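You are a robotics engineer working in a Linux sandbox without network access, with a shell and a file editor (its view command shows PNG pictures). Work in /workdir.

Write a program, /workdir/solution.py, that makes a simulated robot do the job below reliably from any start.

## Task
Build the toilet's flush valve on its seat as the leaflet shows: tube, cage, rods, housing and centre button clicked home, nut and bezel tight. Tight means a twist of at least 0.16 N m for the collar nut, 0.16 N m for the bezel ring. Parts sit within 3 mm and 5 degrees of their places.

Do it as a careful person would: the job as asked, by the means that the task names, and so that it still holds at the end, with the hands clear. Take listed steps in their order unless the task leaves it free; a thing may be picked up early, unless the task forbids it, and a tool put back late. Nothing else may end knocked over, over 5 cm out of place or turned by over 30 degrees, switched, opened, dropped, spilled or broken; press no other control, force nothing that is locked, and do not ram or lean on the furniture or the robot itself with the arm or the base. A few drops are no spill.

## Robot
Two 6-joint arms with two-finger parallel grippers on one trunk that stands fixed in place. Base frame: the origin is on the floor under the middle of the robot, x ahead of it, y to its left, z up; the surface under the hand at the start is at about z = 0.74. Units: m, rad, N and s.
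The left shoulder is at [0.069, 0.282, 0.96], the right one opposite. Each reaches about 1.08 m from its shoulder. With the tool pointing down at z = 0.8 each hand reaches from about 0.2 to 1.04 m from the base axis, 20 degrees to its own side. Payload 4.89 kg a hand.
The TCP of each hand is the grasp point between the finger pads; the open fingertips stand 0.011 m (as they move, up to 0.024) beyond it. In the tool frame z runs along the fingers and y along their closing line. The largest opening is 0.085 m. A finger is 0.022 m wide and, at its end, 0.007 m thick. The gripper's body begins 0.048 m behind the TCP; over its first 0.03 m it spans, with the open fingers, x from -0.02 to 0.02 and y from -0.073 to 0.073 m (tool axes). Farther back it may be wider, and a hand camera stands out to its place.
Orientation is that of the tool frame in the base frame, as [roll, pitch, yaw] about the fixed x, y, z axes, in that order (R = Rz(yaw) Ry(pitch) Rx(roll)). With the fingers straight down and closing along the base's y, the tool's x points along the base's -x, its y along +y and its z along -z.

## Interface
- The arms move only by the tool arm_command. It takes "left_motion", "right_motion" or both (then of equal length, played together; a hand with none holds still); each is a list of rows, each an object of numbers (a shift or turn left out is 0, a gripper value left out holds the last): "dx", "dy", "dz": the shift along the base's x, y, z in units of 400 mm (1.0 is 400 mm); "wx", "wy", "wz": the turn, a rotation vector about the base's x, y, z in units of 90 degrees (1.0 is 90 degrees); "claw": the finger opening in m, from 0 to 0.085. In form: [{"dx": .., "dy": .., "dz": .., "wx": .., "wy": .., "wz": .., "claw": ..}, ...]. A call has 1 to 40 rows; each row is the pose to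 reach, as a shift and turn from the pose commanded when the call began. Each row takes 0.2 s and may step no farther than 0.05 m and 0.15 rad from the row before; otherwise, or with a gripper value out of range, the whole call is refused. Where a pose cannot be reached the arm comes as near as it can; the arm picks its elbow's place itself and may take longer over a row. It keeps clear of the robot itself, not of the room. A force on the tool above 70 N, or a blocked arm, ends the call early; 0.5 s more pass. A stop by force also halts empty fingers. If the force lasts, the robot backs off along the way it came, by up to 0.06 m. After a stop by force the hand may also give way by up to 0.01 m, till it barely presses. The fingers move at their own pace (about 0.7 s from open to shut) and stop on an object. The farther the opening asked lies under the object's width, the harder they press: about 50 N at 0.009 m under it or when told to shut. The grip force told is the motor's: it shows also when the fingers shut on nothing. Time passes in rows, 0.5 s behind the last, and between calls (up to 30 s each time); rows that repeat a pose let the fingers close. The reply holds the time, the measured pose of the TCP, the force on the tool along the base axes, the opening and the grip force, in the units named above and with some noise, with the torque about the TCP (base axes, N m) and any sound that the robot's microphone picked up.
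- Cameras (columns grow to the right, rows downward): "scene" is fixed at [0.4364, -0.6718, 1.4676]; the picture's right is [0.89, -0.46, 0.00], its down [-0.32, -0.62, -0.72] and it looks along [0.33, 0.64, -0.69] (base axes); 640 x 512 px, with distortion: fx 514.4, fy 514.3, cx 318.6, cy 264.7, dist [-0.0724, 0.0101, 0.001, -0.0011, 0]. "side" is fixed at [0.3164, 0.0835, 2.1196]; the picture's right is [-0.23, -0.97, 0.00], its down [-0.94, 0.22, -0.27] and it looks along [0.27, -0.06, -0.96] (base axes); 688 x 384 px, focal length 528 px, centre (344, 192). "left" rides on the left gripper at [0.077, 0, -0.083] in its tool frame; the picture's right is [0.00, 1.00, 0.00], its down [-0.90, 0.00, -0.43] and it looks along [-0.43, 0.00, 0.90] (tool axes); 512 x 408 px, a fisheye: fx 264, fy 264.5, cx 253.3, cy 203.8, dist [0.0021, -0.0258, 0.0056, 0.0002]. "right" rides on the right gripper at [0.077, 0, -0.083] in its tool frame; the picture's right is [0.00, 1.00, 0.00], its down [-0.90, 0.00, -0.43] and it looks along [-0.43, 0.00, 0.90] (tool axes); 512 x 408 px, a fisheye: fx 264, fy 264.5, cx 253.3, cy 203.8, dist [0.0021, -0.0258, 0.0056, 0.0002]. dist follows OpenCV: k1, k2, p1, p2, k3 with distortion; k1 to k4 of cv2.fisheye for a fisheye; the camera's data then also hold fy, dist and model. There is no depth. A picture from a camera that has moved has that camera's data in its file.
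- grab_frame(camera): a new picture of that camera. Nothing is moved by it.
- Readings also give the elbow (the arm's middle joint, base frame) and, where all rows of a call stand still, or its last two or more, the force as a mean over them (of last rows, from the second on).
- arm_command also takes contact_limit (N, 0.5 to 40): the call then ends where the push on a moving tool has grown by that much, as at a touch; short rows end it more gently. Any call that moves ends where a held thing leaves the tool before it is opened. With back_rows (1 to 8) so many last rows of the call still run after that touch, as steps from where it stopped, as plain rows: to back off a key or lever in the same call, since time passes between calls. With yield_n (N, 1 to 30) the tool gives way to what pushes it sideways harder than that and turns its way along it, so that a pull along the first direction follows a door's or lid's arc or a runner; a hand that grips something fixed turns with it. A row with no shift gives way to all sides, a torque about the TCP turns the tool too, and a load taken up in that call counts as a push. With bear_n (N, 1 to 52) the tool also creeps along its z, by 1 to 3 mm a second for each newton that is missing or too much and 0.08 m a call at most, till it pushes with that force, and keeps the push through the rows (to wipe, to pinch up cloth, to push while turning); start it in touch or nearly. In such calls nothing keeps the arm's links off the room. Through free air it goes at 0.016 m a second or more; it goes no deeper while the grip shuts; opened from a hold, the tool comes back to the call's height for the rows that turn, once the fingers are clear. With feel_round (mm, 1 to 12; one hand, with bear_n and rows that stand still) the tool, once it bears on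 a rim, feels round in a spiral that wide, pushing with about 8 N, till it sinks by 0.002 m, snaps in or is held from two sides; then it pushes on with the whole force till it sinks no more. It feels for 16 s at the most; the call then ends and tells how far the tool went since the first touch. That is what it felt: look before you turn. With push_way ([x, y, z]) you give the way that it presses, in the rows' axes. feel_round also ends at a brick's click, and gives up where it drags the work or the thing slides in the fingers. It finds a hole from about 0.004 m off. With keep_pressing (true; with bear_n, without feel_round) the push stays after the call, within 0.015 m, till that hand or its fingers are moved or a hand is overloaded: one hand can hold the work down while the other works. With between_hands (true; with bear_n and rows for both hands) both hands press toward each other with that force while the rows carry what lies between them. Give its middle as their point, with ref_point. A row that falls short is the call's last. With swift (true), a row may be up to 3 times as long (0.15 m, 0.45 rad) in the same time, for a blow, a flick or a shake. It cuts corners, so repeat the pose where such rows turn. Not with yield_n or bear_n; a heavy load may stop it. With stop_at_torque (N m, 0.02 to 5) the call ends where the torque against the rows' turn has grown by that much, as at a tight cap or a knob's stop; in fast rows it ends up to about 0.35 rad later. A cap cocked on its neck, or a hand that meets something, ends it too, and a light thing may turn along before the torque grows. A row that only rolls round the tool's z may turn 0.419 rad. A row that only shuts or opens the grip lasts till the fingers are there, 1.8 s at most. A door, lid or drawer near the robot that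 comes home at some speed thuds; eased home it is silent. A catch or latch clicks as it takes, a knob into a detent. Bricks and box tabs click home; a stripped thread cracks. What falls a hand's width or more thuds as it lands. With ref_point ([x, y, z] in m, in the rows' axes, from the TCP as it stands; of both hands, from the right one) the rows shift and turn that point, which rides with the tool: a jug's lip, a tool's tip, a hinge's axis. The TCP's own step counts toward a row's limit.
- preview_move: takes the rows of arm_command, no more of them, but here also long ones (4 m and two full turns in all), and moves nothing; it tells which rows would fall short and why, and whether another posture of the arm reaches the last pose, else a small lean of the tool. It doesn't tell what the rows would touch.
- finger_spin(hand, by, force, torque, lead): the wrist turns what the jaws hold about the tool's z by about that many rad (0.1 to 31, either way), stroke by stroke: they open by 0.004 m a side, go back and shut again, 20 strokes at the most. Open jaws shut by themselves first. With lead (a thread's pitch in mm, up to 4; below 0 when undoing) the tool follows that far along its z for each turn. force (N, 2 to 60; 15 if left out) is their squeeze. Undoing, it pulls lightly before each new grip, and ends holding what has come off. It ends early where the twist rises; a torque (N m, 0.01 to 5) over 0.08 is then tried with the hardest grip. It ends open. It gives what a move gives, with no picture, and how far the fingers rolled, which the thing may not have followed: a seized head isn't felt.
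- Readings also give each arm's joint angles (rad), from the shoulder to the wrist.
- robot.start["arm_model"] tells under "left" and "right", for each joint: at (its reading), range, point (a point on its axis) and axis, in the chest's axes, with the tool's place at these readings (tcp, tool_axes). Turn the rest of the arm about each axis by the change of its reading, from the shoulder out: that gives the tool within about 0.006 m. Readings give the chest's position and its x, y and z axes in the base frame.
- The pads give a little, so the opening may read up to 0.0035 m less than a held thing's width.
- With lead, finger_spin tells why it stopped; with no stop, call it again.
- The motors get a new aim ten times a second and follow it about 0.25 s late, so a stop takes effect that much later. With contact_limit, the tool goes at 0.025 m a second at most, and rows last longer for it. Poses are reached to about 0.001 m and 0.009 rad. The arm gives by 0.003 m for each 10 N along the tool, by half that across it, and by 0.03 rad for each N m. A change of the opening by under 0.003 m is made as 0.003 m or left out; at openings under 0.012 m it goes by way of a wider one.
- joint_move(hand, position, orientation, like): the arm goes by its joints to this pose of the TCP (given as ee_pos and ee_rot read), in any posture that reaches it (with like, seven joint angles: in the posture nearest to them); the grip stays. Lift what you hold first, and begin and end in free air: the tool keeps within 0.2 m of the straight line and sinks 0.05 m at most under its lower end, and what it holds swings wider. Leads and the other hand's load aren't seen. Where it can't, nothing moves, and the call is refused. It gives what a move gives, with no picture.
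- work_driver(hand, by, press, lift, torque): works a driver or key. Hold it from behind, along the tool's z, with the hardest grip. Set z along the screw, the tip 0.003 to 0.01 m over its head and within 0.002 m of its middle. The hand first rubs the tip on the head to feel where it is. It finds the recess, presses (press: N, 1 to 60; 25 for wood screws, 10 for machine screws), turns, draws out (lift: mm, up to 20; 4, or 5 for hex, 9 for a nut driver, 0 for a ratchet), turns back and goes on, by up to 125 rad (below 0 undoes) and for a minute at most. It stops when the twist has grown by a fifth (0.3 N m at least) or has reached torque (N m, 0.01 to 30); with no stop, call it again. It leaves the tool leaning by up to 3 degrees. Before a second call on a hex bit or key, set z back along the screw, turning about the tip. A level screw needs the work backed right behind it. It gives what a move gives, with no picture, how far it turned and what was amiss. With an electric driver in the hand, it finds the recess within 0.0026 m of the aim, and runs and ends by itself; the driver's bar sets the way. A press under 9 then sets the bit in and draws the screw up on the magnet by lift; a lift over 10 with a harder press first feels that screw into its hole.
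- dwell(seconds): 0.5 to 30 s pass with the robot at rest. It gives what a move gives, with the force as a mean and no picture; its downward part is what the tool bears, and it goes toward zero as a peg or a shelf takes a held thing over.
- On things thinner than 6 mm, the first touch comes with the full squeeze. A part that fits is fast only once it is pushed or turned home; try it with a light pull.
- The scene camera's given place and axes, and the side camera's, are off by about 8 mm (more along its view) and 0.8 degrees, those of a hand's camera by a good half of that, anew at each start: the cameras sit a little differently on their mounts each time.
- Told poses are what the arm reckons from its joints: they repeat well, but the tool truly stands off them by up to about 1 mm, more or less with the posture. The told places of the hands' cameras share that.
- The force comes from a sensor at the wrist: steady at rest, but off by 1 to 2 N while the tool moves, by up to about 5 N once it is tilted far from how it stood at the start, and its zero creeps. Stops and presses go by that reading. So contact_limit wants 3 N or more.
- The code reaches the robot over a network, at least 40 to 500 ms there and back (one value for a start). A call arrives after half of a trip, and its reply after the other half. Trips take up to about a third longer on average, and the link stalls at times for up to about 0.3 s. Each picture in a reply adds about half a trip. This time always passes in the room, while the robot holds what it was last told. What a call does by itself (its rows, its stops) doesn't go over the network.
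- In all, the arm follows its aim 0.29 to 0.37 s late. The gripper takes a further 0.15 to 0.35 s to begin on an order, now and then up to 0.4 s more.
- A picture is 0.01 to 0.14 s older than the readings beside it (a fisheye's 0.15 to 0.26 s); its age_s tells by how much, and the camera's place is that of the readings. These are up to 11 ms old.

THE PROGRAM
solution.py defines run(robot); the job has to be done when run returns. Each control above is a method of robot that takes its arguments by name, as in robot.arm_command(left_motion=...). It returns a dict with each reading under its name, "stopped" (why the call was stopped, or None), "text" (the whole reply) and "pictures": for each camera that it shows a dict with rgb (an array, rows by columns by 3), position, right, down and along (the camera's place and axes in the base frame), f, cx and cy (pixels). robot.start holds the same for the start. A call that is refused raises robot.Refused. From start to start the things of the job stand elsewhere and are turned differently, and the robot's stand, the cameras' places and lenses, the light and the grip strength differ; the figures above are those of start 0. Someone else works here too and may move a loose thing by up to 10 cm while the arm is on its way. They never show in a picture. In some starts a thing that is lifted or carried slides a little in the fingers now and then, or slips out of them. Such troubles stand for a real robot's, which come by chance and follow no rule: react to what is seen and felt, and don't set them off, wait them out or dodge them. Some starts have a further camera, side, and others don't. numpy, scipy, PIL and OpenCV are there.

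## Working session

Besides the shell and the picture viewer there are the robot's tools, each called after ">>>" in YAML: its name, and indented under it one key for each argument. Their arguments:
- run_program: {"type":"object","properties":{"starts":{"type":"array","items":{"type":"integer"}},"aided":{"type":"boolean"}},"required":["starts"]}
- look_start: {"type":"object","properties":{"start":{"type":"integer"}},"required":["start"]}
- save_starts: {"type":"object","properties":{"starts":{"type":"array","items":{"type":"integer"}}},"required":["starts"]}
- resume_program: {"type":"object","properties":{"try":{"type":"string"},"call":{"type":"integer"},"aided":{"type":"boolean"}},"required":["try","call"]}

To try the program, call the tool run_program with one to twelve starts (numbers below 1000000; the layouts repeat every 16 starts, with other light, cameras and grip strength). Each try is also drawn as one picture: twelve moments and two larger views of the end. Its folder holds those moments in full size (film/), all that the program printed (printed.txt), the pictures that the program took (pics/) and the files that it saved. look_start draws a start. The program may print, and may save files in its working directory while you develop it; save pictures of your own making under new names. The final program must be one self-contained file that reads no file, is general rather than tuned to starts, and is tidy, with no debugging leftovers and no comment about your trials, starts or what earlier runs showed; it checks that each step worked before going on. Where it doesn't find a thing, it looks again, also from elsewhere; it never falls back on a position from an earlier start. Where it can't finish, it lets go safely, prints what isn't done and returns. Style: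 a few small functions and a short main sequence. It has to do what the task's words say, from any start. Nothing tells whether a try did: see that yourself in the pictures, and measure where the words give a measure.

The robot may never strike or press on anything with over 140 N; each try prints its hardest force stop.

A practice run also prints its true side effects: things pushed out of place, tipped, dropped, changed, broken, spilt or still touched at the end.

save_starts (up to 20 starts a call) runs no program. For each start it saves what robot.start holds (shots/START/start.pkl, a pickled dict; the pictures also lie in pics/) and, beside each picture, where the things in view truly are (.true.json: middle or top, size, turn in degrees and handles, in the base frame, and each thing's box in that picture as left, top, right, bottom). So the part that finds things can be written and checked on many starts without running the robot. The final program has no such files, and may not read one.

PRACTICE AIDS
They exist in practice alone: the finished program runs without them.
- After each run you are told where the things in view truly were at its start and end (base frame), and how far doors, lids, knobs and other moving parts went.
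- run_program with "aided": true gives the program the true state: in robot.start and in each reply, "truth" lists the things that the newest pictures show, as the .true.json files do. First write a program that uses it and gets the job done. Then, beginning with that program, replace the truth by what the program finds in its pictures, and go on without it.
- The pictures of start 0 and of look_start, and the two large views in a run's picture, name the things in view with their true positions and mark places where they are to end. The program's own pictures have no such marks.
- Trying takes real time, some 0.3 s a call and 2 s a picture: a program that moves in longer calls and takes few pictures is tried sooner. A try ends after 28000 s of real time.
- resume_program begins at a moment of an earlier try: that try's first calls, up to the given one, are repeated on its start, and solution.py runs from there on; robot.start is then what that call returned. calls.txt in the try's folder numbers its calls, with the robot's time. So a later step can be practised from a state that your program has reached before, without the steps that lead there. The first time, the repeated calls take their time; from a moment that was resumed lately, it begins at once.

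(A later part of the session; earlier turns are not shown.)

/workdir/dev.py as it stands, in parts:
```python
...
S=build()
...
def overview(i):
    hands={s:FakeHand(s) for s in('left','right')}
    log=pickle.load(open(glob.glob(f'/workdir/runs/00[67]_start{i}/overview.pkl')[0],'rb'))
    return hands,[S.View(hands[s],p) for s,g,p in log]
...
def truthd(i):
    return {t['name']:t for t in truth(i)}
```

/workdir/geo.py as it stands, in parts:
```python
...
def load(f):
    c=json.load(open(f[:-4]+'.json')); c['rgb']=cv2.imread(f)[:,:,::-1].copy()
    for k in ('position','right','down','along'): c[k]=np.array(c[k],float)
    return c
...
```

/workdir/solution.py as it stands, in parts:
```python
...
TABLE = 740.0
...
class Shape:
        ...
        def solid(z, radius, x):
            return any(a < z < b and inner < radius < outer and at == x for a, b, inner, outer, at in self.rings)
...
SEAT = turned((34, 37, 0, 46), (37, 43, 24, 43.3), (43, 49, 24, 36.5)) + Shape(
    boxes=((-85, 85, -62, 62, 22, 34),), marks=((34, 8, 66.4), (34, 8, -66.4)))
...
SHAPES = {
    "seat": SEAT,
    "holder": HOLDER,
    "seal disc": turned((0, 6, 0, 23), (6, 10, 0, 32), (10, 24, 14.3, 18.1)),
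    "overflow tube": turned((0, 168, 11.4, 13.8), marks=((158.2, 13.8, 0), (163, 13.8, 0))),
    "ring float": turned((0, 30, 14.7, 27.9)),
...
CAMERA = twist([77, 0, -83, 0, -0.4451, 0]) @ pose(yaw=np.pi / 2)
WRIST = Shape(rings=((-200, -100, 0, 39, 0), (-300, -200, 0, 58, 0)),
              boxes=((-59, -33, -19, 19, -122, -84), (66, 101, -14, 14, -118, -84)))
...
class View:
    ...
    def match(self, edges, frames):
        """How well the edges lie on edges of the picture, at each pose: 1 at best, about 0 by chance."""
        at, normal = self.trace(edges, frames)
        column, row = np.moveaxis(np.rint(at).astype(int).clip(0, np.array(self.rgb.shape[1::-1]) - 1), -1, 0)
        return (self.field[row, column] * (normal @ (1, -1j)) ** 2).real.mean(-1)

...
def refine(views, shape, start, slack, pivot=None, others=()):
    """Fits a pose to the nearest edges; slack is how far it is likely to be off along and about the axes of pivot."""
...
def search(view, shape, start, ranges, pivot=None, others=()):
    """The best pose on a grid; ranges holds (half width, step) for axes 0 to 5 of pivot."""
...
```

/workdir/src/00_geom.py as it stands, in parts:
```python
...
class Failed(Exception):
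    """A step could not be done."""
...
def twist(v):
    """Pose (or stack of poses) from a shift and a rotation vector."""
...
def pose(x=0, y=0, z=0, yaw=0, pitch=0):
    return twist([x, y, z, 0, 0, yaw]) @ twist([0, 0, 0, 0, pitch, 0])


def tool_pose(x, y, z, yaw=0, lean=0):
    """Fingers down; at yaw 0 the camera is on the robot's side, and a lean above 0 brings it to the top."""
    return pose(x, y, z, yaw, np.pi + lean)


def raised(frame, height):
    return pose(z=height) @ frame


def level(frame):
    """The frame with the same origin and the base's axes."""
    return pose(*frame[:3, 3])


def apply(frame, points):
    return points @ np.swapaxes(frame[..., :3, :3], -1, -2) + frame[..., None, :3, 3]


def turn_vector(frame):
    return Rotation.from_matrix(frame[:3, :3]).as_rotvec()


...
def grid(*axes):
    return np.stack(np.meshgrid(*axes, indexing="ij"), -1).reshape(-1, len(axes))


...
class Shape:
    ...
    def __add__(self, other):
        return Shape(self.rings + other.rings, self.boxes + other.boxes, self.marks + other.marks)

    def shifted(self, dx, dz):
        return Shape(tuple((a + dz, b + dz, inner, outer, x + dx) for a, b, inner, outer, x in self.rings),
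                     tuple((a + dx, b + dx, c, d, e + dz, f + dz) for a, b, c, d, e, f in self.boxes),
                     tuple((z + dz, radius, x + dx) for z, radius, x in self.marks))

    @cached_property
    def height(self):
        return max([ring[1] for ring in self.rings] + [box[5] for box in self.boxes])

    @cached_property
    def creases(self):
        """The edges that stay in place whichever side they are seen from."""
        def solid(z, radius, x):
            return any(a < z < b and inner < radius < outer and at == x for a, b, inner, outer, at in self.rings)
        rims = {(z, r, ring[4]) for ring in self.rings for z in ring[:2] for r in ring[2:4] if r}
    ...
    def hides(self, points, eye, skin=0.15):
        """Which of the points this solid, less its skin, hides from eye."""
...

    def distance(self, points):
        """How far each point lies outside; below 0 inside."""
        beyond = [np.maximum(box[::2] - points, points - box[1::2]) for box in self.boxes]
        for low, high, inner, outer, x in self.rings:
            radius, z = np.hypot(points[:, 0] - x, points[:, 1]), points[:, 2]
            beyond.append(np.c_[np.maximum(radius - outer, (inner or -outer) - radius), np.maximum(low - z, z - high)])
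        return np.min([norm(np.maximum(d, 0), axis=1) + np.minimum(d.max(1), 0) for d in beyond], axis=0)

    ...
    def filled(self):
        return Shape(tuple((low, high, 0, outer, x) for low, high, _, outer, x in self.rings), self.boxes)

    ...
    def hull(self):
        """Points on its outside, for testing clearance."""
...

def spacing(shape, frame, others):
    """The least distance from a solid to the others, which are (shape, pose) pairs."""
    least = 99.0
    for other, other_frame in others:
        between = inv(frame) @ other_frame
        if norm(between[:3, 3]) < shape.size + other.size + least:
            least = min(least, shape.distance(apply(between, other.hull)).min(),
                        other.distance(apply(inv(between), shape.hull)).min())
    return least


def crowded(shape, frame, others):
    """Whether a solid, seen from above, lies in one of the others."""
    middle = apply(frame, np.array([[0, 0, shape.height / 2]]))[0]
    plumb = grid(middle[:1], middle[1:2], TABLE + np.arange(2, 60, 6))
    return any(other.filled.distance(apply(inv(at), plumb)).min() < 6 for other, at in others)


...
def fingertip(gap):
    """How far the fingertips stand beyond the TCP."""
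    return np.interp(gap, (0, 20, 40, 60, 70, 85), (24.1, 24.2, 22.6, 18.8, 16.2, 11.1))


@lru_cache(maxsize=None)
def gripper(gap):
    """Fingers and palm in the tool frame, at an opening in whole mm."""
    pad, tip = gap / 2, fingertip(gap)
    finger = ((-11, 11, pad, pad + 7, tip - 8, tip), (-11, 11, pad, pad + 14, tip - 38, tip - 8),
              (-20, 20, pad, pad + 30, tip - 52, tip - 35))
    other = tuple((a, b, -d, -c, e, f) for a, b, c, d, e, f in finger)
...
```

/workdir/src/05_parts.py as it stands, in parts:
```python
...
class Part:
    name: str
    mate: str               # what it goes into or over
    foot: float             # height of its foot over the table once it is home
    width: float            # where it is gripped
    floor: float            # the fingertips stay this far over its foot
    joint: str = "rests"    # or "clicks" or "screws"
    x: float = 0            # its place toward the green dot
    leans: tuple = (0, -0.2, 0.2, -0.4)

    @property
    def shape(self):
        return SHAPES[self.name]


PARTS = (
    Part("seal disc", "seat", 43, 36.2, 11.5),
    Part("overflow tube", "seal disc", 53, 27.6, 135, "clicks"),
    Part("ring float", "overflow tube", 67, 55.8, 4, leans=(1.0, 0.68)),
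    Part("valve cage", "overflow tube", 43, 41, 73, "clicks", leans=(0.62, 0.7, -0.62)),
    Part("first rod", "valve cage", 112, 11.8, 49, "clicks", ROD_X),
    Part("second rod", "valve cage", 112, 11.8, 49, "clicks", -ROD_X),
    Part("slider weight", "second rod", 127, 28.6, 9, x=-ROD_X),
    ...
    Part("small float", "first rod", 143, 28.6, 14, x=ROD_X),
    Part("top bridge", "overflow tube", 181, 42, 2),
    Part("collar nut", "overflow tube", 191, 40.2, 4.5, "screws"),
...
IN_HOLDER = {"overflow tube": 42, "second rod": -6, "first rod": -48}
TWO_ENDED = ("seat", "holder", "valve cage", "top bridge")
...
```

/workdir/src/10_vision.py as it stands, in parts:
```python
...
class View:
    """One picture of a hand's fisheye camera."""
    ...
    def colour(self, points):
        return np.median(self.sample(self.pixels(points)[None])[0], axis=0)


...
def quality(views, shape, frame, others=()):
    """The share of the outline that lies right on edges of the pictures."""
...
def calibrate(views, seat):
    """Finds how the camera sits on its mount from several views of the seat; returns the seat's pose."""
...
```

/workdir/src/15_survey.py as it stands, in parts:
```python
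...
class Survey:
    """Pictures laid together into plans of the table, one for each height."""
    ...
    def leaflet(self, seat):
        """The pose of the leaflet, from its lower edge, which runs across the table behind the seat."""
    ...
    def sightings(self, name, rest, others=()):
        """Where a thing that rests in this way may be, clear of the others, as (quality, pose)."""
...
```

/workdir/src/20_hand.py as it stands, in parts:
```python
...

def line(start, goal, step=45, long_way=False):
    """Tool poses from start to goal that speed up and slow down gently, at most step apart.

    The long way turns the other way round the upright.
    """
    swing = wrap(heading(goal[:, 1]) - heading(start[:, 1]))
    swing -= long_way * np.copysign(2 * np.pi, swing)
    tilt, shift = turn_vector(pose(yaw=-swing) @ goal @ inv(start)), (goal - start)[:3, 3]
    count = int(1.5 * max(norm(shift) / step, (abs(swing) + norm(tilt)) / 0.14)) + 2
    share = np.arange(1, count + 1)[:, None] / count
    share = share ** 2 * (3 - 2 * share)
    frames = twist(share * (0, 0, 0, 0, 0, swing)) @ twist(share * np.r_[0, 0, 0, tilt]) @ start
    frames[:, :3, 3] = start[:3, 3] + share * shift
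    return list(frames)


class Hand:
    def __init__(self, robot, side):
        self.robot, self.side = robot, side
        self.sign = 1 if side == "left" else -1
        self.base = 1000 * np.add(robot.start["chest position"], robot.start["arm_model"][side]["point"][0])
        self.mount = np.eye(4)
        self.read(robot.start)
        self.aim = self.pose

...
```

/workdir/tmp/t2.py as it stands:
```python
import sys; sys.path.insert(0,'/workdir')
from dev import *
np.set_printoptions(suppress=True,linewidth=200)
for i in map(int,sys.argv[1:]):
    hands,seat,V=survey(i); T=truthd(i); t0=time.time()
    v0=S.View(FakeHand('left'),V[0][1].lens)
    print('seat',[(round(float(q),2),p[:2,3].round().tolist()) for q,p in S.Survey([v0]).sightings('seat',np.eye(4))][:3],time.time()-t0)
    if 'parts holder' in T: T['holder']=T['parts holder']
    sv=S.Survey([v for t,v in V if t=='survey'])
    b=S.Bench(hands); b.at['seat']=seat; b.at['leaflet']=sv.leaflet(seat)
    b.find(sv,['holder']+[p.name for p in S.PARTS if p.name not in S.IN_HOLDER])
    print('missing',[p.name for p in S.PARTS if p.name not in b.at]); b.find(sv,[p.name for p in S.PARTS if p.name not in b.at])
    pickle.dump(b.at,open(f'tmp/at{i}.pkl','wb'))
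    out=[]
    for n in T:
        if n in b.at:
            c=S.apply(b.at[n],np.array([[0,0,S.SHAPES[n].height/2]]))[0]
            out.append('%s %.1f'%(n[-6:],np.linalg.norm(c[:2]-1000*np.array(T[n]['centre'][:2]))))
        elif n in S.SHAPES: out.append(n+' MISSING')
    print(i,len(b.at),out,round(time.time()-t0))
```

```bash
cd /workdir
cat > src/30_bench.py <<'E'


# ---------------------------------------------------------------- the bench

def lying(shape):
    """How a round part rests on its side, with its middle over the origin."""
    return pose(-shape.height / 2, 0, max(ring[3] for ring in shape.rings), pitch=np.pi / 2)


def in_holder(holder, name):
    return holder @ pose(IN_HOLDER[name], 0, 6)


class Bench:
    """The two hands, and where every thing was last seen."""

    def __init__(self, robot):
        self.hands = [Hand(robot, side) for side in ("left", "right")]
        self.at, self.built = {}, []

    def solids(self, *left_out):
        return [(SHAPES[name], frame) for name, frame in self.at.items() if name not in left_out]

    def ceiling(self, *left_out):
        """The height at which a hand passes over everything but the leaflet."""
        return 18 + max([TABLE + 180 * (len(self.at) < 3)]
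                        + [apply(frame, shape.hull)[:, 2].max() for shape, frame in self.solids("leaflet", *left_out)])

    def home(self, part):
        return self.at["seat"] @ pose(part.x, 0, part.foot)

    def find(self, survey, names):
        """Notes those of the named things that the survey shows, the surest first."""
        standing = [name for name in names if name in IN_HOLDER and "holder" in names]
        found = []
        for name in set(names) - set(standing):
            rest = lying(SHAPES[name]) if name == "centre button" else pose()
            for fit, frame in survey.sightings(name, rest, self.solids()):
                if name == "holder" and standing:
                    for way in (frame, frame @ pose(yaw=np.pi)):
                        fits = [quality(survey.views, SHAPES[own], in_holder(way, own)) for own in standing]
                        found.append((min(fit, 2 * np.mean(fits)), name, way))
                else:
                    found.append((fit, name, frame))
        for fit, name, frame in sorted(found, key=lambda entry: -entry[0]):
            if fit > 0.22 and name not in self.at and not crowded(SHAPES[name], frame, self.solids()):
                self.at[name] = frame
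                if name == "holder":
                    self.at.update({own: in_holder(frame, own) for own in standing})

    def travel(self, hand, goal, gap=None, load=None):
        """Takes a hand up, over everything and down to goal, with the other hand out of the way."""
        for other in self.hands:
            if other is not hand and abs(other.pose - other.rest).max() > 5:
                self.over(other, other.rest, 85)
        self.over(hand, goal, gap, load)

    def over(self, hand, goal, gap=None, load=None):
        ceiling = self.ceiling()
        frames = hand.route(hand.pose, goal, [ceiling + hang(frame, load) for frame in (hand.pose, goal)])
        if frames is None or not hand.send(frames + [goal] * 2, gap):
            raise Failed(f"the {hand.side} hand could not get where it had to")

    def view_from(self, hand, x, y, z, yaw=0):
        """A picture from about this place, leaning as far as the reach needs; none if it is out of reach."""
        for lean in (0, -0.15, -0.3, -0.45):
            goal = tool_pose(x, y, z, yaw, lean)
            if hand.reaches([goal]):
                self.travel(hand, goal, 85)
                return [hand.look()]
        return []

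    def sweep(self, hand, shift=0):
        """Pictures of this hand's half of the table."""
        x, y = self.at["seat"][:2, 3] + shift
        height = max(TABLE + 260, self.ceiling() + 15)
        return [view for dx, dy in ((-80, 130), (50, 130), (190, 130), (190, 380), (50, 380), (-80, 380))
                for view in self.view_from(hand, x + dx, y + hand.sign * dy, height)]


def find_seat(bench):
    for hand, x, y in zip(bench.hands * 2, (640, 640, 520, 780), (40, -120, 160, -40)):
        views = bench.view_from(hand, x, y, TABLE + 310)
        fit, frame = max(Survey(views).sightings("seat", pose()), key=lambda entry: entry[0], default=(0, None))
        if fit > 0.33:
            return frame
    raise Failed("the seat was not found")


def look_round(bench):
    """Finds the seat, calibrates both cameras on it and finds all the other things."""
    bench.at["seat"] = find_seat(bench)
    x, y = bench.at["seat"][:2, 3]
    close, wide = [], []
    for hand in bench.hands:
        close = [view for yaw, z in ((-1.5, 155), (0, 155), (1.5, 155), (2.2 * hand.sign, 200), (-2.7 * hand.sign, 200))
                 for view in bench.view_from(hand, x, y, TABLE + z, yaw)]
        wide += bench.sweep(hand)
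        bench.at["seat"] = calibrate(close + [view for view in wide if view.hand is hand], bench.at["seat"])
    dots = [np.median([view.colour(apply(bench.at["seat"], np.array([[at, 0, 34]]))) for view in close], axis=0)
            for at in (66.4, -66.4)]
    if (dots[0] - dots[1]) @ (0, 1, -1) < 0:
        bench.at["seat"] = bench.at["seat"] @ pose(yaw=np.pi)
    survey = Survey(wide)
    bench.at["leaflet"] = survey.leaflet(bench.at["seat"])
    names = ["holder"] + [part.name for part in PARTS]
    for _ in range(2):
        bench.find(survey, [name for name in names if name not in bench.at])
E
python - <<'E'
s=open('/workdir/src/20_hand.py').read()
a=s.index('class Hand:')
s=s[:a]+'''def hang(tool, load=None):
    """How far the hand, with its load of (shape, pose in the tool frame), reaches below the TCP."""
    solids = [(gripper(40) + WRIST, pose())] + [load] * bool(load)
    return tool[2, 3] - min(apply(tool @ frame, shape.hull)[:, 2].min() for shape, frame in solids)


class Hand:
    def __init__(self, robot, side):
        self.robot, self.side = robot, side
        self.sign = 1 if side == "left" else -1
        self.base = 1000 * np.add(robot.start["chest position"], robot.start["arm_model"][side]["point"][0])
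        self.rest = tool_pose(450, self.sign * 500, TABLE + 340)
        self.mount = np.eye(4)
        self.read(robot.start)

    def read(self, reply):
        self.reply = reply
        self.pose = twist(np.r_[1000 * np.array(reply[self.side + "_ee_pos"]),
                                Rotation.from_euler("xyz", reply[self.side + "_ee_rot"]).as_rotvec()])
        self.force = np.array(reply[self.side + "_force"])
        self.gap = 1000 * reply[self.side + "_finger_gap"]

    def wrist(self, tools):
        """For tool poses: the wrist's centre, the axis of its middle joint (not of unit length) and the forearm's end."""
        centre = tools[..., :3, 3] - 242 * tools[..., :3, 2]
        x, y, _ = np.moveaxis(centre - self.base, -1, 0)
        pan = np.arctan2(y, x) + self.sign * np.arcsin(133 / np.maximum(np.hypot(x, y), 133))
        across = np.stack([-np.sin(pan), np.cos(pan), 0 * pan], -1)
        axis = np.cross(tools[..., :3, 2], across)
        return centre, axis, centre - 100 * axis / norm(axis, axis=-1, keepdims=True) + self.sign * 127 * across

    def bones(self, tool):
        """Points along the middle of the wrist and the forearm."""
        centre, axis, end = self.wrist(tool)
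        way = end - self.base
        out, rise = norm(way), np.array([0, 0, 1]) - way * way[2] / (way @ way)
        along = (out ** 2 + 425 ** 2 - 392 ** 2) / (2 * out)
        elbow = self.base + way * along / out + rise / norm(rise) * np.sqrt(max(425 ** 2 - along ** 2, 0))
        joints = centre, centre - 100 * axis / norm(axis), end, elbow
        return np.vstack([np.linspace(a, b, 8) for a, b in zip(joints, joints[1:])])

    def reaches(self, tools):
        """Whether the arm can go through these poses, one after the other, well within its limits."""
        tools = np.array(tools)
        centre, axis, end = self.wrist(tools)
        roll = np.arctan2(*(-(axis * tools[:, :3, i]).sum(1) for i in (1, 0)))
        stretch = norm(end - self.base, axis=1)
        return bool(stretch.max() < 805 and stretch.min() > 190 and centre[:, 0].min() > 230
                    and norm(axis, axis=1).min() > 0.45 and abs(np.unwrap(roll)).max() < 3.0)

    def drawn_in(self, tools):
        """The poses, with those beyond the arm's length drawn in toward the shoulder."""
        tools = np.array(tools)
        for _ in range(5):
            way = self.wrist(tools)[2] - self.base
            excess = np.maximum(norm(way, axis=1) - 803, 0)
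            tools[:, :2, 3] -= way[:, :2] * (excess / norm(way[:, :2], axis=1))[:, None]
        return list(tools)

    def route(self, start, goal, heights):
        """Poses up from start, across and down to goal, at the two given heights; None if there is no such way."""
        high = [raised(frame, max(height - frame[2, 3], 0)) for frame, height in zip((start, goal), heights)]
        for long_way in (False, True):
            frames = self.drawn_in(line(start, high[0]) + line(*high, long_way=long_way) + line(high[1], goal))
            if self.reaches(frames[2:]):
                return frames

    def send(self, frames, gap=None, **options):
        """Runs the tool through the poses; tells whether it got to the last."""
        start = self.pose
        for first in range(0, len(frames), 40):
            rows = []
            for frame in frames[first:first + 40]:
                shift, turn = (frame - start)[:3, 3] / 400, turn_vector(frame @ inv(start)) / (np.pi / 2)
                rows.append(dict(zip(("dx", "dy", "dz", "wx", "wy", "wz"), map(float, (*shift, *turn)))))
                if gap is not None:
                    rows[-1]["claw"] = float(np.clip(gap, 0, 85)) / 1000
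            self.read(self.robot.arm_command(**{self.side + "_motion": rows}, **options))
            if self.reply["stopped"]:
                return False
            start = frame
        return True

    def move(self, goal, gap=None, step=40, **options):
        return self.send(line(self.pose, goal, step) + [goal] * 2, gap, **options)

    def creep(self, goal, step=4, limit=6):
        """Goes slowly to goal and stops at a touch; tells whether it got there."""
        return self.move(goal, step=step, contact_limit=limit)

    def grip(self, gap):
        self.send([self.pose] * 2, gap)

    def look(self):
        view = View(self, self.robot.grab_frame(camera=self.side)["pictures"][self.side])
        self.pose = view.tool
        return view
'''
s=s.replace("def line(start, goal, step=45,","def line(start, goal, step=40,")
open('/workdir/src/20_hand.py','w').write(s)
E
cat > src/40_plan.py <<'E'


# ---------------------------------------------------------------- choosing a grip

AMPLE = 8       # more room than this round the hand is no better
SPARE = 12      # the fingers open this much wider than a part


@dataclass
class Plan:
    hand: Hand
    grip: np.ndarray    # the tool's pose in the part's frame
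    pick: float         # turn of the grip about the part's axis where it stands
    place: float        # and where it goes


def grip_pose(part, lean, shift):
    """The tool in the part's frame, with the lowest corner of the pads at the part's floor."""
    tip = tool_pose(shift - 8 * np.sin(lean), 0, part.floor + 11 * abs(np.sin(lean)), 0, lean)
    return tip @ pose(z=-fingertip(part.width))


def room(hand, tool, gap, solids):
    """The least distance from the hand and its arm to the solids and the table."""
    body, bones = gripper(round(gap)) + WRIST, hand.bones(tool)
    least = min([spacing(body, tool, solids)] + [shape.distance(apply(inv(frame), bones)).min() - 58 for shape, frame in solids])
    return least if TABLE + 1 < tool[2, 3] - hang(tool, None, round(gap)) else -AMPLE


def merit(hand, tool, gap, solids, ceiling):
    """How well the hand can go straight down to this pose; below 0 it cannot."""
    if not hand.reaches([tool]):
        return -99
    column = [raised(tool, height) for height in np.linspace(0, max(ceiling + 40 - tool[2, 3], 0), 5)[1:]]
    drawn = [near for far, near in zip(column, hand.drawn_in(column)) if norm(far - near) > 1]
    return min([AMPLE, room(hand, tool, gap, solids)] + [room(hand, near, gap, solids) - 5 for near in drawn])


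def awkward(hand, tool):
    """A small cost for a camera that is not on the robot's side or a wrist that is turned far."""
    _, axis, end = hand.wrist(tool)
    return 0.5 * (1 + tool[:3, 0] @ axis / norm(axis)) + max(norm(end - hand.base) - 740, 0) / 60


def best_turn(hand, frame, grip, turns, gap, solids, ceiling, sight):
    """The best of the turns of a grip about a part's axis, as (worth, room, turn)."""
    best = (-99, -99, 0)
    tools = [(frame @ pose(yaw=turn) @ grip, turn) for turn in turns]
    for cost, turn, tool in sorted(((awkward(hand, tool), turn, tool) for tool, turn in tools), key=lambda entry: entry[0]):
        if AMPLE - cost > best[0]:
            clear = merit(hand, tool, gap, solids, ceiling)
            eye, point = (raised(tool, sight) @ CAMERA)[:3, 3], frame[:3, 3] + frame[:3, 2] * 10
            cost += 4 * any(shape.hides(apply(inv(at), point[None]), apply(inv(at), eye[None])[0])[0] for shape, at in solids)
            best = max(best, (clear - cost, clear, turn))
    return best


def choose_grip(bench, part):
    """The hand and the grip with the most room, both where the part stands and where it goes."""
    frame, home, solids = bench.at[part.name], bench.home(part), bench.solids(part.name)
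    every = np.arange(24) * np.pi / 12
    turns = {"top bridge": [0, np.pi], "valve cage": [a + b for a in (0, np.pi) for b in np.arange(-0.6, 0.61, 0.2)]}
    turns = turns.get(part.name, every)
    options = [(abs(lean - part.leans[0]) * 4 + (shift != 4 * bool(part.x)) * 0.5 + (hand.sign * (frame - home)[1, 3] < 0) * 0.3,
                hand, grip_pose(part, lean, shift))
               for hand in bench.hands for lean in part.leans for shift in (0, 4, -4)]
    best, plan = 0, None
    for cost, hand, grip in sorted(options, key=lambda option: option[0]):
        if 2 * AMPLE - cost > best:
            worth, clear, pick = best_turn(hand, frame, grip, turns, part.width + SPARE, solids, bench.ceiling(), 50)
            if clear > 0.5 and worth + AMPLE - cost > best:
                places = [pick, pick + np.pi] if part.name in TWO_ENDED else every
                target = raised(home, part.slide(grip))
                more, clear, place = best_turn(hand, target, grip, places, part.width + 6, solids, bench.ceiling(), 150)
                if clear > -1 and worth + more - cost > best:
                    best, plan = worth + more - cost, Plan(hand, grip, pick, place)
    return plan
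E
python - <<'E'
s=open('/workdir/src/20_hand.py').read()
s=s.replace("def hang(tool, load=None):","def hang(tool, load=None, gap=40):").replace("gripper(40) + WRIST, pose()","gripper(gap) + WRIST, pose()")
open('/workdir/src/20_hand.py','w').write(s)
E
```

```text
(no output)
```

```bash
cd /workdir; python - <<'E'
s=open('/workdir/src/40_plan.py').read()
a=s.index('def choose_grip(')
s=s[:a]+'''def choose_grip(bench, part):
    """The hand and the grip with the most room, both where the part stands and where it goes."""
    frame, home, solids, ceiling = bench.at[part.name], bench.home(part), bench.solids(part.name), bench.ceiling()
    every = np.arange(24) * np.pi / 12
    options = [(4 * abs(lean - part.leans[0]) + 0.5 * (shift != 4 * bool(part.x)) + slide / 20
                + 0.3 * (hand.sign * (frame - home)[1, 3] < 0), hand, grip_pose(part, lean, shift), slide)
               for hand, lean, shift, slide in itertools.product(bench.hands, part.leans, (0, 4, -4), part.slides)]
    best, plan = 0, None
    for cost, hand, grip, slide in sorted(options, key=lambda option: option[0]):
        if 2 * AMPLE - cost > best:
            worth, clear, pick = best_turn(hand, frame, grip, part.turns or every, part.width + SPARE, solids, ceiling, 50)
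            if clear > 0.5 and worth + AMPLE - cost > best:
                places = (pick, pick + np.pi) if part.turns else every
                more, clear, place = best_turn(hand, raised(home, slide), grip, places, part.width + 6, solids, ceiling, 150)
                if clear > 0.5 and worth + more - cost > best:
                    best, plan = worth + more - cost, Plan(hand, grip, pick, place, slide)
    return plan
'''
s=s.replace('''    place: float        # and where it goes
''','''    place: float        # and where it goes
    slide: float        # how far over its home it is let go
''')
open('/workdir/src/40_plan.py','w').write(s)
s=open('/workdir/src/05_parts.py').read()
s=s.replace('''    leans: tuple = (0, -0.2, 0.2, -0.4)
''','''    leans: tuple = (0, -0.2, 0.2, -0.4)     # of the hand against its axis, the best first
    turns: tuple = ()       # of the hand about its axis, where it is not round
    slides: tuple = (0,)    # how far it may be left to slide down
''')
s=s.replace("leans=(1.0, 0.68))","leans=(1.0, 0.68), slides=(0, 26))")
s=s.replace("leans=(0.62, 0.7, -0.62))","leans=(0.62, 0.7, -0.62),\n         turns=tuple(grid((0, np.pi), np.linspace(-0.9, 0.9, 9)).sum(1)))")
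s=s.replace('181, 42, 2),','181, 42, 2, turns=(0, np.pi)),')
open('/workdir/src/05_parts.py','w').write(s)
E
cat >> dev.py <<'E'
def fake_bench(i):
    r=types.SimpleNamespace(start=pickle.load(open(f'/workdir/shots/{i}/start.pkl','rb')))
    return S.Bench(r)
SEATS={0:(720,-50),1:(570,100),2:(620,0),3:(670,100),4:(620,50),5:(620,-50),6:(670,100),7:(720,50),8:(520,50),9:(720,-50),10:(620,-100),11:(570,-50),12:(670,-100),13:(670,-50),14:(720,0),15:(570,0)}
E
cat > tmp/mkat.py <<'E'
# things' places for layouts 8..15 from the old overview pictures
import sys; sys.path.insert(0,'/workdir')
from dev import *
for i in map(int,sys.argv[1:]):
    if i<8: hands,seat,V=survey(i); views=[v for t,v in V if t=='survey']
    else:
        hands,views=overview(i); seat=S.pose(*SEATS[i],740,np.pi/2)
        for s in hands: S.calibrate([v for v in views if v.hand.side==s],seat)
    sv=S.Survey(views); b=fake_bench(i); b.at['seat']=seat; b.at['leaflet']=sv.leaflet(seat)
    names=['holder']+[p.name for p in S.PARTS]
    for _ in range(2): b.find(sv,[n for n in names if n not in b.at])
    T=truthd(i); bad=[]
    if 'centre button' in b.at and 'centre button' in T:
        y=np.radians(T['centre button']['yaw']-90); f=b.at['centre button']
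        if f[:2,2]@(np.cos(y),np.sin(y))<0: b.at['centre button']=f@S.pose(z=38,pitch=np.pi)
    for n in names:
        if n not in b.at: bad.append(n+' MISSING')
        elif n in T:
            c=S.apply(b.at[n],np.array([[0,0,S.SHAPES[n].height/2]]))[0]; d=np.linalg.norm(c[:2]-1000*np.array(T[n]['centre'][:2]))
            if d>4: bad.append((n,round(d)))
    print(i,bad,b.at['leaflet'][:2,3].round(),flush=True)
    pickle.dump(b.at,open(f'tmp/at{i}.pkl','wb'))
E
(python tmp/mkat.py 0 1 2 3 8 9 10 11 > tmp/b.txt &  python tmp/mkat.py 4 5 6 7 12 13 14 15 > tmp/c.txt; wait); cat tmp/b.txt tmp/c.txt
cat > tmp/plan.py <<'E'
import sys; sys.path.insert(0,'/workdir')
from dev import *
for i in map(int,sys.argv[1:]):
    b=fake_bench(i); b.at=pickle.load(open(f'tmp/at{i}.pkl','rb')); out=[]; t0=time.time()
    for p in S.PARTS:
        pl=S.choose_grip(b,p) if p.name in b.at else None
        if pl is None: out.append(p.name+' NONE')
        else:
            t=b.at[p.name]@S.pose(yaw=pl.pick)@pl.grip; u=S.raised(b.home(p),pl.slide)@S.pose(yaw=pl.place)@pl.grip
            lean=np.arctan2(-pl.grip[0,2],-pl.grip[2,2]); so=b.solids(p.name)
            r=S.room(pl.hand,t,p.width+S.SPARE,so),S.room(pl.hand,u,p.width+6,so)
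            if min(r)<5 or abs(lean-p.leans[0])>.01: out.append('%s %s l%.1f %.0f/%.0f'%(p.name.split()[1],pl.hand.side[0],lean,*r))
        b.at[p.name]=b.home(p)
    print(i,'; '.join(out),round(time.time()-t0),flush=True)
E
(python tmp/plan.py 0 1 2 3 8 9 10 11 > tmp/b.txt &  python tmp/plan.py 4 5 6 7 12 13 14 15 > tmp/c.txt; wait); cat tmp/b.txt tmp/c.txt
```

```text
0 [] [ 973. -107.]
1 [] [840.  21.]
2 [] [ 871. -133.]
3 [] [938.  41.]
8 [('seal disc', 5), ('overflow tube', 5), ('ring float', 4), ('valve cage', 4), ('slider weight', 5), ('stop collar', 5), ('small float', 5), ('collar nut', 5), ('button housing', 5), ('centre button', 4)] [778. -15.]
9 [('seal disc', 6), ('overflow tube', 6), ('ring float', 6), ('slider weight', 6), ('stop collar', 7), ('small float', 7)] [962. -65.]
10 [('overflow tube', 8), ('ring float', 7), ('valve cage', 7), ('slider weight', 8), ('stop collar', 8), ('small float', 8)] [ 850. -207.]
11 [] [848. -96.]
4 [] [884. -48.]
5 [] [ 857. -142.]
6 [] [910. -89.]
7 [] [992. -12.]
12 [] [ 892. -168.]
13 [('valve cage', 11), ('top bridge', 10), ('collar nut', 11), ('button housing', 10), ('ring button', 10), ('centre button', 10), ('bezel ring', 10)] [ 917. -203.]
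14 ['valve cage MISSING', ('stop collar', 8), ('top bridge', 8), ('collar nut', 8), ('button housing', 9), ('ring button', 9), ('centre button', 8)] [930. -95.]
15 [('seal disc', 7), ('overflow tube', 8), ('ring float', 7), ('valve cage', 7), ('slider weight', 8), ('stop collar', 8), ('small float', 7), ('centre button', 588)] [ 813. -119.]
Still running in the background as job /tmp/bash_jobs.1000/af69c907783e (pid 3563).
```

```bash
cd /workdir; cat tmp/b.txt tmp/c.txt; kill -- -$(cat /tmp/bash_jobs.1000/af69c907783e/pid)
```

```text
0 cage r l0.7 10/10; weight r l-0.2 13/9; collar l l0.2 21/8; button r l-0.0 21/4; button r l1.6 24/1 69
1 cage l l0.7 44/10; rod l l0.2 33/9; weight l l0.2 46/10; collar l l0.2 29/8; bridge r l-0.4 2/10; housing r l-0.2 9/16; button r l-0.0 99/4; button l l1.6 58/2 70
2 rod l l0.2 33/9; weight l l0.2 41/10; button r l-0.0 83/4; centre button NONE 88
3 cage l l0.7 15/10; rod l l0.2 33/9; weight l l0.2 26/10; collar l l0.2 33/8; button r l-0.0 72/4; button r l1.3 49/2 71
8 cage l l0.7 44/10; rod l l0.2 33/9; weight l l0.2 78/10; collar l l0.2 94/8; button r l-0.0 56/4; button r l1.6 99/2 80
4 cage l l0.7 84/10; rod l l0.2 33/9; weight l l0.2 58/10; collar l l0.2 60/8; button r l-0.0 30/4; button l l1.6 18/2 68
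5 cage l l0.7 53/10; rod l l0.2 33/9; weight l l0.2 23/10; collar l l0.2 46/8; button r l-0.0 99/4; button r l1.6 2/1 74
6 cage l l0.7 37/10; rod l l0.2 33/9; weight l l0.2 83/10; collar l l0.2 99/8; button r l-0.0 28/4; button r l1.3 83/2 64
7 cage l l0.7 58/10; rod l l0.2 33/12; weight l l0.2 19/10; collar l l0.2 71/8; button r l-0.0 99/4; centre button NONE 58
12 cage l l0.7 73/10; bridge r l0.2 9/10; button r l-0.0 99/4; button r l1.6 24/1 81
```

```bash
cd /workdir; python - <<'E'
s=open('/workdir/src/00_geom.py').read()
a=s.index('    def distance('); b=s.index('    @cached_property\n    def filled')
s=s[:a]+'''    def distance(self, points, far=12):
        """The least distance of the points from this solid, up to far; below 0 inside it."""
        points = points[((points > self.bounds[0] - far) & (points < self.bounds[1] + far)).all(1)]
        if not len(points):
            return far
        beyond = [np.maximum(box[::2] - points, points - box[1::2]) for box in self.boxes]
        for low, high, inner, outer, x in self.rings:
            radius, z = np.hypot(points[:, 0] - x, points[:, 1]), points[:, 2]
            beyond.append(np.stack([np.maximum(radius - outer, (inner or -outer) - radius), low - z, z - high], 1))
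        beyond = np.vstack(beyond)
        return min(far, (norm(np.maximum(beyond, 0), axis=1) + np.minimum(beyond.max(1), 0)).min())

    @cached_property
    def bounds(self):
        return self.hull.min(0), self.hull.max(0)

'''+s[b:]
a=s.index('def spacing('); b=s.index('def crowded(')
s=s[:a]+'''def spacing(shape, frame, others):
    """The least distance from a solid to the others, which are (shape, pose) pairs."""
    own = apply(frame, shape.hull)
    theirs = np.vstack([apply(at, other.hull) for other, at in others])
    return min([shape.distance(apply(inv(frame), theirs))]
               + [other.distance(apply(inv(at), own)) for other, at in others if other.boxes])


'''+s[b:]
s=s.replace("other.filled.distance(apply(inv(at), plumb)).min() < 6","other.filled.distance(apply(inv(at), plumb)) < 6")
s+='''

@lru_cache(maxsize=None)
def whole_hand(gap):
    return gripper(gap) + WRIST
'''
open('/workdir/src/00_geom.py','w').write(s)
s=open('/workdir/src/20_hand.py').read()
s=s.replace("gripper(gap) + WRIST, pose()","whole_hand(gap), pose()")
open('/workdir/src/20_hand.py','w').write(s)
s=open('/workdir/src/40_plan.py').read()
a=s.index('def room('); b=s.index('def merit(')
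s=s[:a]+'''def room(hand, tool, gap, solids):
    """The least distance from the hand and its arm to the solids; below 0 if it would touch the table."""
    if tool[2, 3] - hang(tool, None, round(gap)) < TABLE + 1:
        return -AMPLE
    bones = hand.bones(tool)
    return min([spacing(whole_hand(round(gap)), tool, solids)]
               + [shape.distance(apply(inv(frame), bones), 70) - 58 for shape, frame in solids])


'''+s[b:]
s=s.replace("AMPLE = 8 ","AMPLE = 6 ")
s=s.replace('''            cost += 4 * any(shape.hides(apply(inv(at), point[None]), apply(inv(at), eye[None])[0])[0] for shape, at in solids)
''','''            if clear - cost > best[0]:
                ray = np.linspace(point, eye, 40)[6:]
                cost += 4 * any(shape.distance(apply(inv(at), ray)) < 4 for shape, at in solids)
''')
s=s.replace("eye, point = (raised(tool, sight) @ CAMERA)[:3, 3], frame[:3, 3] + frame[:3, 2] * 10","eye, point = (raised(tool, sight) @ CAMERA)[:3, 3], tool[:3, 3] + (0, 0, sight - 50)")
s=s.replace("solids, ceiling, 150)","solids, ceiling, 80)")
open('/workdir/src/40_plan.py','w').write(s)
E
sed -i "s/if min(r)<5 or abs(lean-p.leans\[0\])>.01: out.append('%s %s l%.1f %.0f\/%.0f'%(p.name.split()\[1\],pl.hand.side\[0\],lean,\*r))/if r[0]<5 or abs(lean-p.leans[0])>.01 or p.x and abs(u[1,0]*np.sign(p.x)-1)>.1: out.append('%s %s l%.1f %.0f\/%.0f y%.0f'%(p.name.split()[1],pl.hand.side[0],lean,*r,np.degrees(S.heading(-u[:,0]))))/" tmp/plan.py
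(timeout 280 python tmp/plan.py 0 1 2 3 8 9 10 11 > tmp/b.txt &  timeout 280 python tmp/plan.py 4 5 6 7 12 13 14 15 > tmp/c.txt; wait); cat tmp/b.txt tmp/c.txt
```

```text
0 rod l l-0.0 9/6 y75; rod l l-0.0 12/6 y-75; weight r l-0.2 12/6 y75; collar l l-0.0 12/6 y75; button r l1.3 12/2 y-60 2
1 rod l l-0.0 10/6 y75; rod l l-0.0 12/6 y-75; weight l l-0.0 12/6 y-75; collar l l-0.0 12/6 y75; bridge r l-0.4 2/10 y90 3
2 rod l l-0.0 10/6 y75; rod l l-0.0 12/6 y-75; weight l l-0.0 12/6 y-75; collar r l-0.0 12/6 y75; centre button NONE 2
3 rod l l-0.0 10/6 y75; rod l l-0.0 12/6 y-75; weight l l-0.0 12/6 y-75; collar l l-0.0 12/6 y75; button r l1.3 12/2 y165 2
8 rod r l-0.0 9/6 y75; rod l l-0.0 12/6 y-75; weight l l-0.0 12/6 y-75; collar l l-0.0 12/6 y75 2
9 rod r l-0.0 9/6 y75; rod l l-0.0 12/6 y-75; weight l l-0.0 12/6 y-75; collar l l-0.0 12/6 y75 1
10 rod l l-0.0 10/6 y75; rod l l-0.0 12/6 y-75; weight l l-0.0 12/6 y-75; collar r l-0.0 12/6 y75 2
11 rod r l-0.0 9/6 y75; rod l l-0.0 12/6 y-75; weight l l-0.0 12/6 y-75; collar r l-0.0 12/6 y75 1
4 rod l l-0.0 10/6 y75; rod l l-0.0 12/6 y-75; weight l l-0.0 12/6 y-75; collar l l-0.0 12/6 y75 2
5 rod r l-0.0 9/6 y75; rod l l-0.0 12/6 y-75; weight l l-0.0 12/6 y-75; collar l l-0.0 12/6 y75; button r l1.6 2/2 y-60 2
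6 rod l l-0.0 10/6 y75; rod l l-0.0 12/6 y-75; weight l l-0.0 12/6 y-75; collar l l-0.0 12/6 y75; button r l1.3 12/2 y165 2
7 rod l l-0.0 9/6 y75; rod l l-0.0 12/6 y-75; weight l l-0.0 12/6 y-75; collar l l-0.0 12/6 y75; centre button NONE 1
12 rod r l-0.0 9/6 y75; rod l l-0.0 12/6 y-75; weight l l-0.0 12/6 y-75; collar r l-0.0 12/6 y75 1
13 rod l l-0.0 10/6 y75; rod l l-0.0 12/6 y-75; weight l l-0.0 12/6 y-75; collar l l-0.0 12/6 y75; nut r l0.2 8/6 y90 2
14 valve cage NONE; rod l l-0.0 10/6 y75; rod l l-0.0 12/6 y-75; weight l l-0.0 12/6 y-75; collar l l-0.2 12/8 y-75; button r l1.3 12/2 y-60; ring l l-0.2 9/6 y-30 3
15 rod l l-0.0 9/6 y75; rod l l-0.0 12/6 y-75; weight l l-0.0 9/6 y-75; collar l l-0.2 12/8 y-75 2
```

```bash
cd /workdir; python - <<'E'
s=open('/workdir/src/40_plan.py').read()
a=s.index('def best_turn('); b=s.index('def choose_grip(')
s=s[:a]+'''def best_turn(hand, frame, grip, turns, gap, solids, ceiling, point, hover):
    """The best of the turns of a grip about a part's axis, as (worth, room, turn).

    From hover above it, the camera should see the point.
    """
    best = (-99, -99, 0)
    tools = [(frame @ pose(yaw=turn) @ grip, turn) for turn in turns]
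    for cost, turn, tool in sorted(((awkward(hand, tool), turn, tool) for tool, turn in tools), key=lambda entry: entry[0]):
        if AMPLE - cost > best[0]:
            clear = merit(hand, tool, gap, solids, ceiling)
            sight = np.linspace(point, (raised(tool, hover) @ CAMERA)[:3, 3], 30)[5:]
            cost += 4 - min([4] + [shape.distance(apply(inv(at), sight)) / 3 for shape, at in solids])
            best = max(best, (clear - cost, clear, turn))
    return best


'''+s[b:]
s=s.replace("shift != 4 * bool(part.x)","shift != -4 * bool(part.x)")
s=s.replace("part.width + SPARE, solids, ceiling, 50)","part.width + SPARE, solids, ceiling,\n                                           apply(frame, np.array([[0, 0, part.shape.height]]))[0], LOOK)")
s=s.replace("part.width + 6, solids, ceiling, 80)","part.width + 6, solids, ceiling,\n                                               raised(home, part.way)[:3, 3], part.way + HOVER - slide)")
s=s.replace("SPARE = 12 ","LOOK = 50       # a part is looked at from this far over its grip\nHOVER = 18      # and its place from this far over its first touch\nSPARE = 12 ")
open('/workdir/src/40_plan.py','w').write(s)
s=open('/workdir/src/05_parts.py').read()
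s=s.replace('''        return SHAPES[self.name]
''','''        return SHAPES[self.name]

    @property
    def way(self):
        """How far it travels once its foot has come to the top of its mate."""
        return sum(part.foot for part in PARTS if part.name == self.mate) + SHAPES[self.mate].height - self.foot
''')
s=s.replace('Part("first rod", "valve cage", 112','Part("first rod", "valve cage", 112')
open('/workdir/src/05_parts.py','w').write(s)
E
cat > src/50_job.py <<'E'


# ---------------------------------------------------------------- taking a part

def spot(bench, view, name, reach=4):
    """Corrects where a thing stands from a picture; tells whether it is still there."""
    shape, frame, others = SHAPES[name], bench.at[name], bench.solids(name)
    turns = name in TWO_ENDED or frame[2, 2] < 0.5
    pivot = level(frame @ pose(z=shape.height / 2))
    frame = search(view, shape, frame, {0: (reach, 0.8), 1: (reach, 0.8), 5: (0.06 * turns, 0.03)}, pivot, others)
    frame = refine([view], shape, frame, (1.5, 1.5, 0.1, 0, 0, 0.03 * turns), pivot, others)
    fit = quality([view], shape, frame, others)
    note("spot", name, view, [(shape, frame)], others, fit=fit, moved=(frame - bench.at[name])[:3, 3])
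    if fit > 0.22:
        bench.at[name] = frame
    return fit > 0.22


def take(bench, part, plan):
    """Grips the part and lifts it; returns its pose in the tool frame."""
    hand, grip = plan.hand, pose(yaw=plan.pick) @ plan.grip
    bench.travel(hand, raised(bench.at[part.name] @ grip, LOOK), part.width + SPARE)
    if not spot(bench, hand.look(), part.name):
        raise Failed(f"the {part.name} is not where it was")
    if not hand.creep(bench.at[part.name] @ grip):
        raise Failed(f"something is in the way of the {part.name}")
    hand.grip(part.width - (9 if part.joint == "clicks" else 5))
    if abs(hand.gap - part.width + 1) > 3:
        raise Failed(f"the {part.name} was not gripped")
    frame = bench.at.pop(part.name)
    ways = [pose()] + [pose(6 * np.cos(turn), 6 * np.sin(turn)) for turn in np.arange(8) * np.pi / 4]
    solids = [solid for solid in bench.solids("holder") if solid[0].boxes]
    aside = max(ways, key=lambda way: min([3] + [spacing(part.shape, way @ raised(frame, height), solids) for height in (8, 16, 24)]))
    hand.send(line(hand.pose, aside @ raised(hand.pose, 2), 3) + line(aside @ raised(hand.pose, 2), aside @ raised(hand.pose, 25), 8))
    return inv(grip)


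# ---------------------------------------------------------------- putting it in place

def see_held(view, part, held, others):
    """The part's pose in the tool frame, as the picture shows it."""
    pivot = view.tool @ pose(z=fingertip(part.width) - 10)
    frame = refine([view], part.shape, view.tool @ held, (1, 0.3, 1, 0.004, 0.02, 0), pivot, others)
    if part.name == "valve cage":
        frame = refine([view], part.shape, frame, (0, 0, 0, 0, 0, 0.02), None, others)
    fit = quality([view], part.shape, frame, others)
    new = inv(view.tool) @ frame
    note("held", part.name, view, [(part.shape, frame)], others, fit=fit, moved=(new - held)[:3, 3], tilt=turn_vector(new @ inv(held)))
    return new


def see_place(bench, view, part, held):
    """The pose of the part's mate, as the picture shows it."""
    shape, frame = SHAPES[part.mate], bench.at[part.mate]
    others = bench.solids(part.mate) + [(part.shape, view.tool @ held)]
    pivot = level(frame @ pose(part.x - (part.mate in ("first rod", "second rod")) * part.x, 0, shape.height))
    new = refine([view], shape, frame, (1, 1, 0.1, 0.005, 0.005, 0.005 * (part.mate in TWO_ENDED)), pivot, others)
    seat = refine([view], SEAT, bench.at["seat"], (1, 1, 0.1, 0, 0, 0.003), None, bench.solids("seat") + others[-1:])
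    note("mate", part.mate, view, [(shape, new)], others, fit=quality([view], shape, new, others),
         moved=(new @ inv(frame) @ pivot - pivot)[:3, 3], tilt=turn_vector(new @ inv(frame)), seat=(seat - bench.at["seat"])[:3, 3])
    return new @ inv(frame)


def put(bench, part, plan, held):
    hand, home = plan.hand, bench.home(part) @ pose(yaw=plan.place - plan.pick)
    bench.travel(hand, raised(home, part.way + HOVER) @ inv(held), load=(part.shape, held))
    view = hand.look()
    held = see_held(view, part, held, bench.solids())
    entry = raised(home, part.way)
    shift = (see_place(bench, view, part, held) @ entry - entry)[:3, 3] * (1, 1, 0)
    entry, home = pose(*shift) @ entry, pose(*shift) @ home
    hand.move(raised(entry, 4) @ inv(held), step=6)
    view = hand.look()
    held = see_held(view, part, held, bench.solids())
    see_place(bench, view, part, held)
    hand.creep(raised(home, plan.slide - 3) @ inv(held), step=3)
    say("down", (hand.pose @ held - home)[:3, 3], hand.force)
    return home, held
E
cat > tmp/devhead.py <<'E'


# ---- development only
import pickle, os, json, time
np.set_printoptions(suppress=True, precision=2, linewidth=200)
DEV = dict(n=0, calls=0, verbose=False, robot=None)
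def say(*a):
    print(f"[{DEV['calls']}]", *[np.round(x, 2) if isinstance(x, (np.ndarray, float, np.floating)) else x for x in a], flush=True)
def note(kind, name, view, items, others=(), **info):
    DEV['n'] += 1
    if 'tilt' in info: info['tilt'] = np.round(1000 * info['tilt'])
    print(f"[{DEV['calls']}] #{DEV['n']} {kind} {name}", *[f"{k}={np.round(v, 2)}" for k, v in info.items()], flush=True)
    os.makedirs('notes', exist_ok=True)
    names = {id(s): n for n, s in SHAPES.items()}
    pickle.dump(dict(kind=kind, name=name, lens=view.lens, side=view.hand.side, mount=view.hand.mount, fingers=view.fingers.boxes,
                     items=[((s.rings, s.boxes, s.marks), f) for s, f in items], others=[((s.rings, s.boxes, s.marks), f) for s, f in others], info=info),
                open(f"notes/{DEV['n']:03d}.pkl", 'wb'))
class Spy:
    def __init__(self, robot): self._r = robot; self.start = robot.start; self.Refused = robot.Refused
    def __getattr__(self, name):
        def call(**kw):
            DEV['calls'] += 1
            r = getattr(self._r, name)(**kw)
            opts = {k: v for k, v in kw.items() if not k.endswith('_motion')}
            with open('replies.txt', 'a') as f: f.write(f"=== {DEV['calls']} {name} {opts}\n{r['text']}\n")
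            DEV['last'] = r
            return r
        return call
def checkpoint(bench, tag, **extra):
    pickle.dump(dict(at=bench.at, built=bench.built, mounts=[h.mount for h in bench.hands], calls=DEV['calls'], extra=extra), open(f'state_{DEV["calls"]}.pkl', 'wb'))
    print('CHECKPOINT', tag, DEV['calls'], flush=True)
def restore(robot, path):
    st = pickle.load(open(path, 'rb'))
    run_dir = os.path.dirname(path); start = int(run_dir.split('start')[-1]) % 16
    if 'arm_model' not in robot.start or 'left_ee_pos' not in robot.start:
        first = pickle.load(open(f'/workdir/shots/{start}/start.pkl', 'rb'))
        robot.start = {**first, **robot.dwell(seconds=0.5)}
    bench = Bench(robot); bench.at, bench.built = st['at'], st['built']
    for h, m in zip(bench.hands, st['mounts']): h.mount = m
    DEV['calls'] += st['calls']
    return bench, st['extra']
def brief(hand):
    r = hand.reply; lines = [l for l in r['text'].split('\n') if not re.match(r'(left|right)[_ ]|chest|clock', l)]
    say(hand.pose[:3, 3], 'F', hand.force, 'gap', hand.gap, r[hand.side + '_grip_force'], ' | '.join(lines)[:500])
E
cat > tmp/main1.py <<'E'

def run(robot):
    robot = Spy(robot)
    bench = Bench(robot)
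    look_round(bench)
    say({k: np.round(v[:2, 3]).tolist() for k, v in bench.at.items()})
    checkpoint(bench, 'surveyed')
    for part in PARTS[:4]:
        plan = choose_grip(bench, part)
        hand = plan.hand
        say(part.name, hand.side)
        held = take(bench, part, plan); brief(hand)
        home, held = put(bench, part, plan, held); brief(hand)
        checkpoint(bench, 'down ' + part.name, home=home, held=held, side=hand.side)
        if part.joint == 'clicks':
            for force in (15, 30, 48):
                hand.send([hand.pose] * 5, bear_n=force, push_way=[0, 0, -1]); brief(hand)
                say('foot', (hand.pose @ held - home)[:3, 3])
                if 'click' in hand.reply['text']: break
        hand.grip(part.width + 7); brief(hand)
        bench.at[part.name] = bench.home(part)
        hand.move(raised(hand.pose, 40), step=10)
        spot(bench, hand.look(), part.name)
        checkpoint(bench, 'done ' + part.name)
    for hand in bench.hands: bench.over(hand, hand.rest, 85)
E
cat > build.sh <<'E'
#!/bin/bash
cd /workdir; cat src/*.py tmp/devhead.py $1 > solution.py; python -c "import solution"
E
chmod +x build.sh; ./build.sh tmp/main1.py; python tmp/plan.py 0 7 | cut -c1-300
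```

```text
0 weight r l-0.2 9/7 y60; button r l1.3 12/2 y-60 2
7 centre button NONE 1
```

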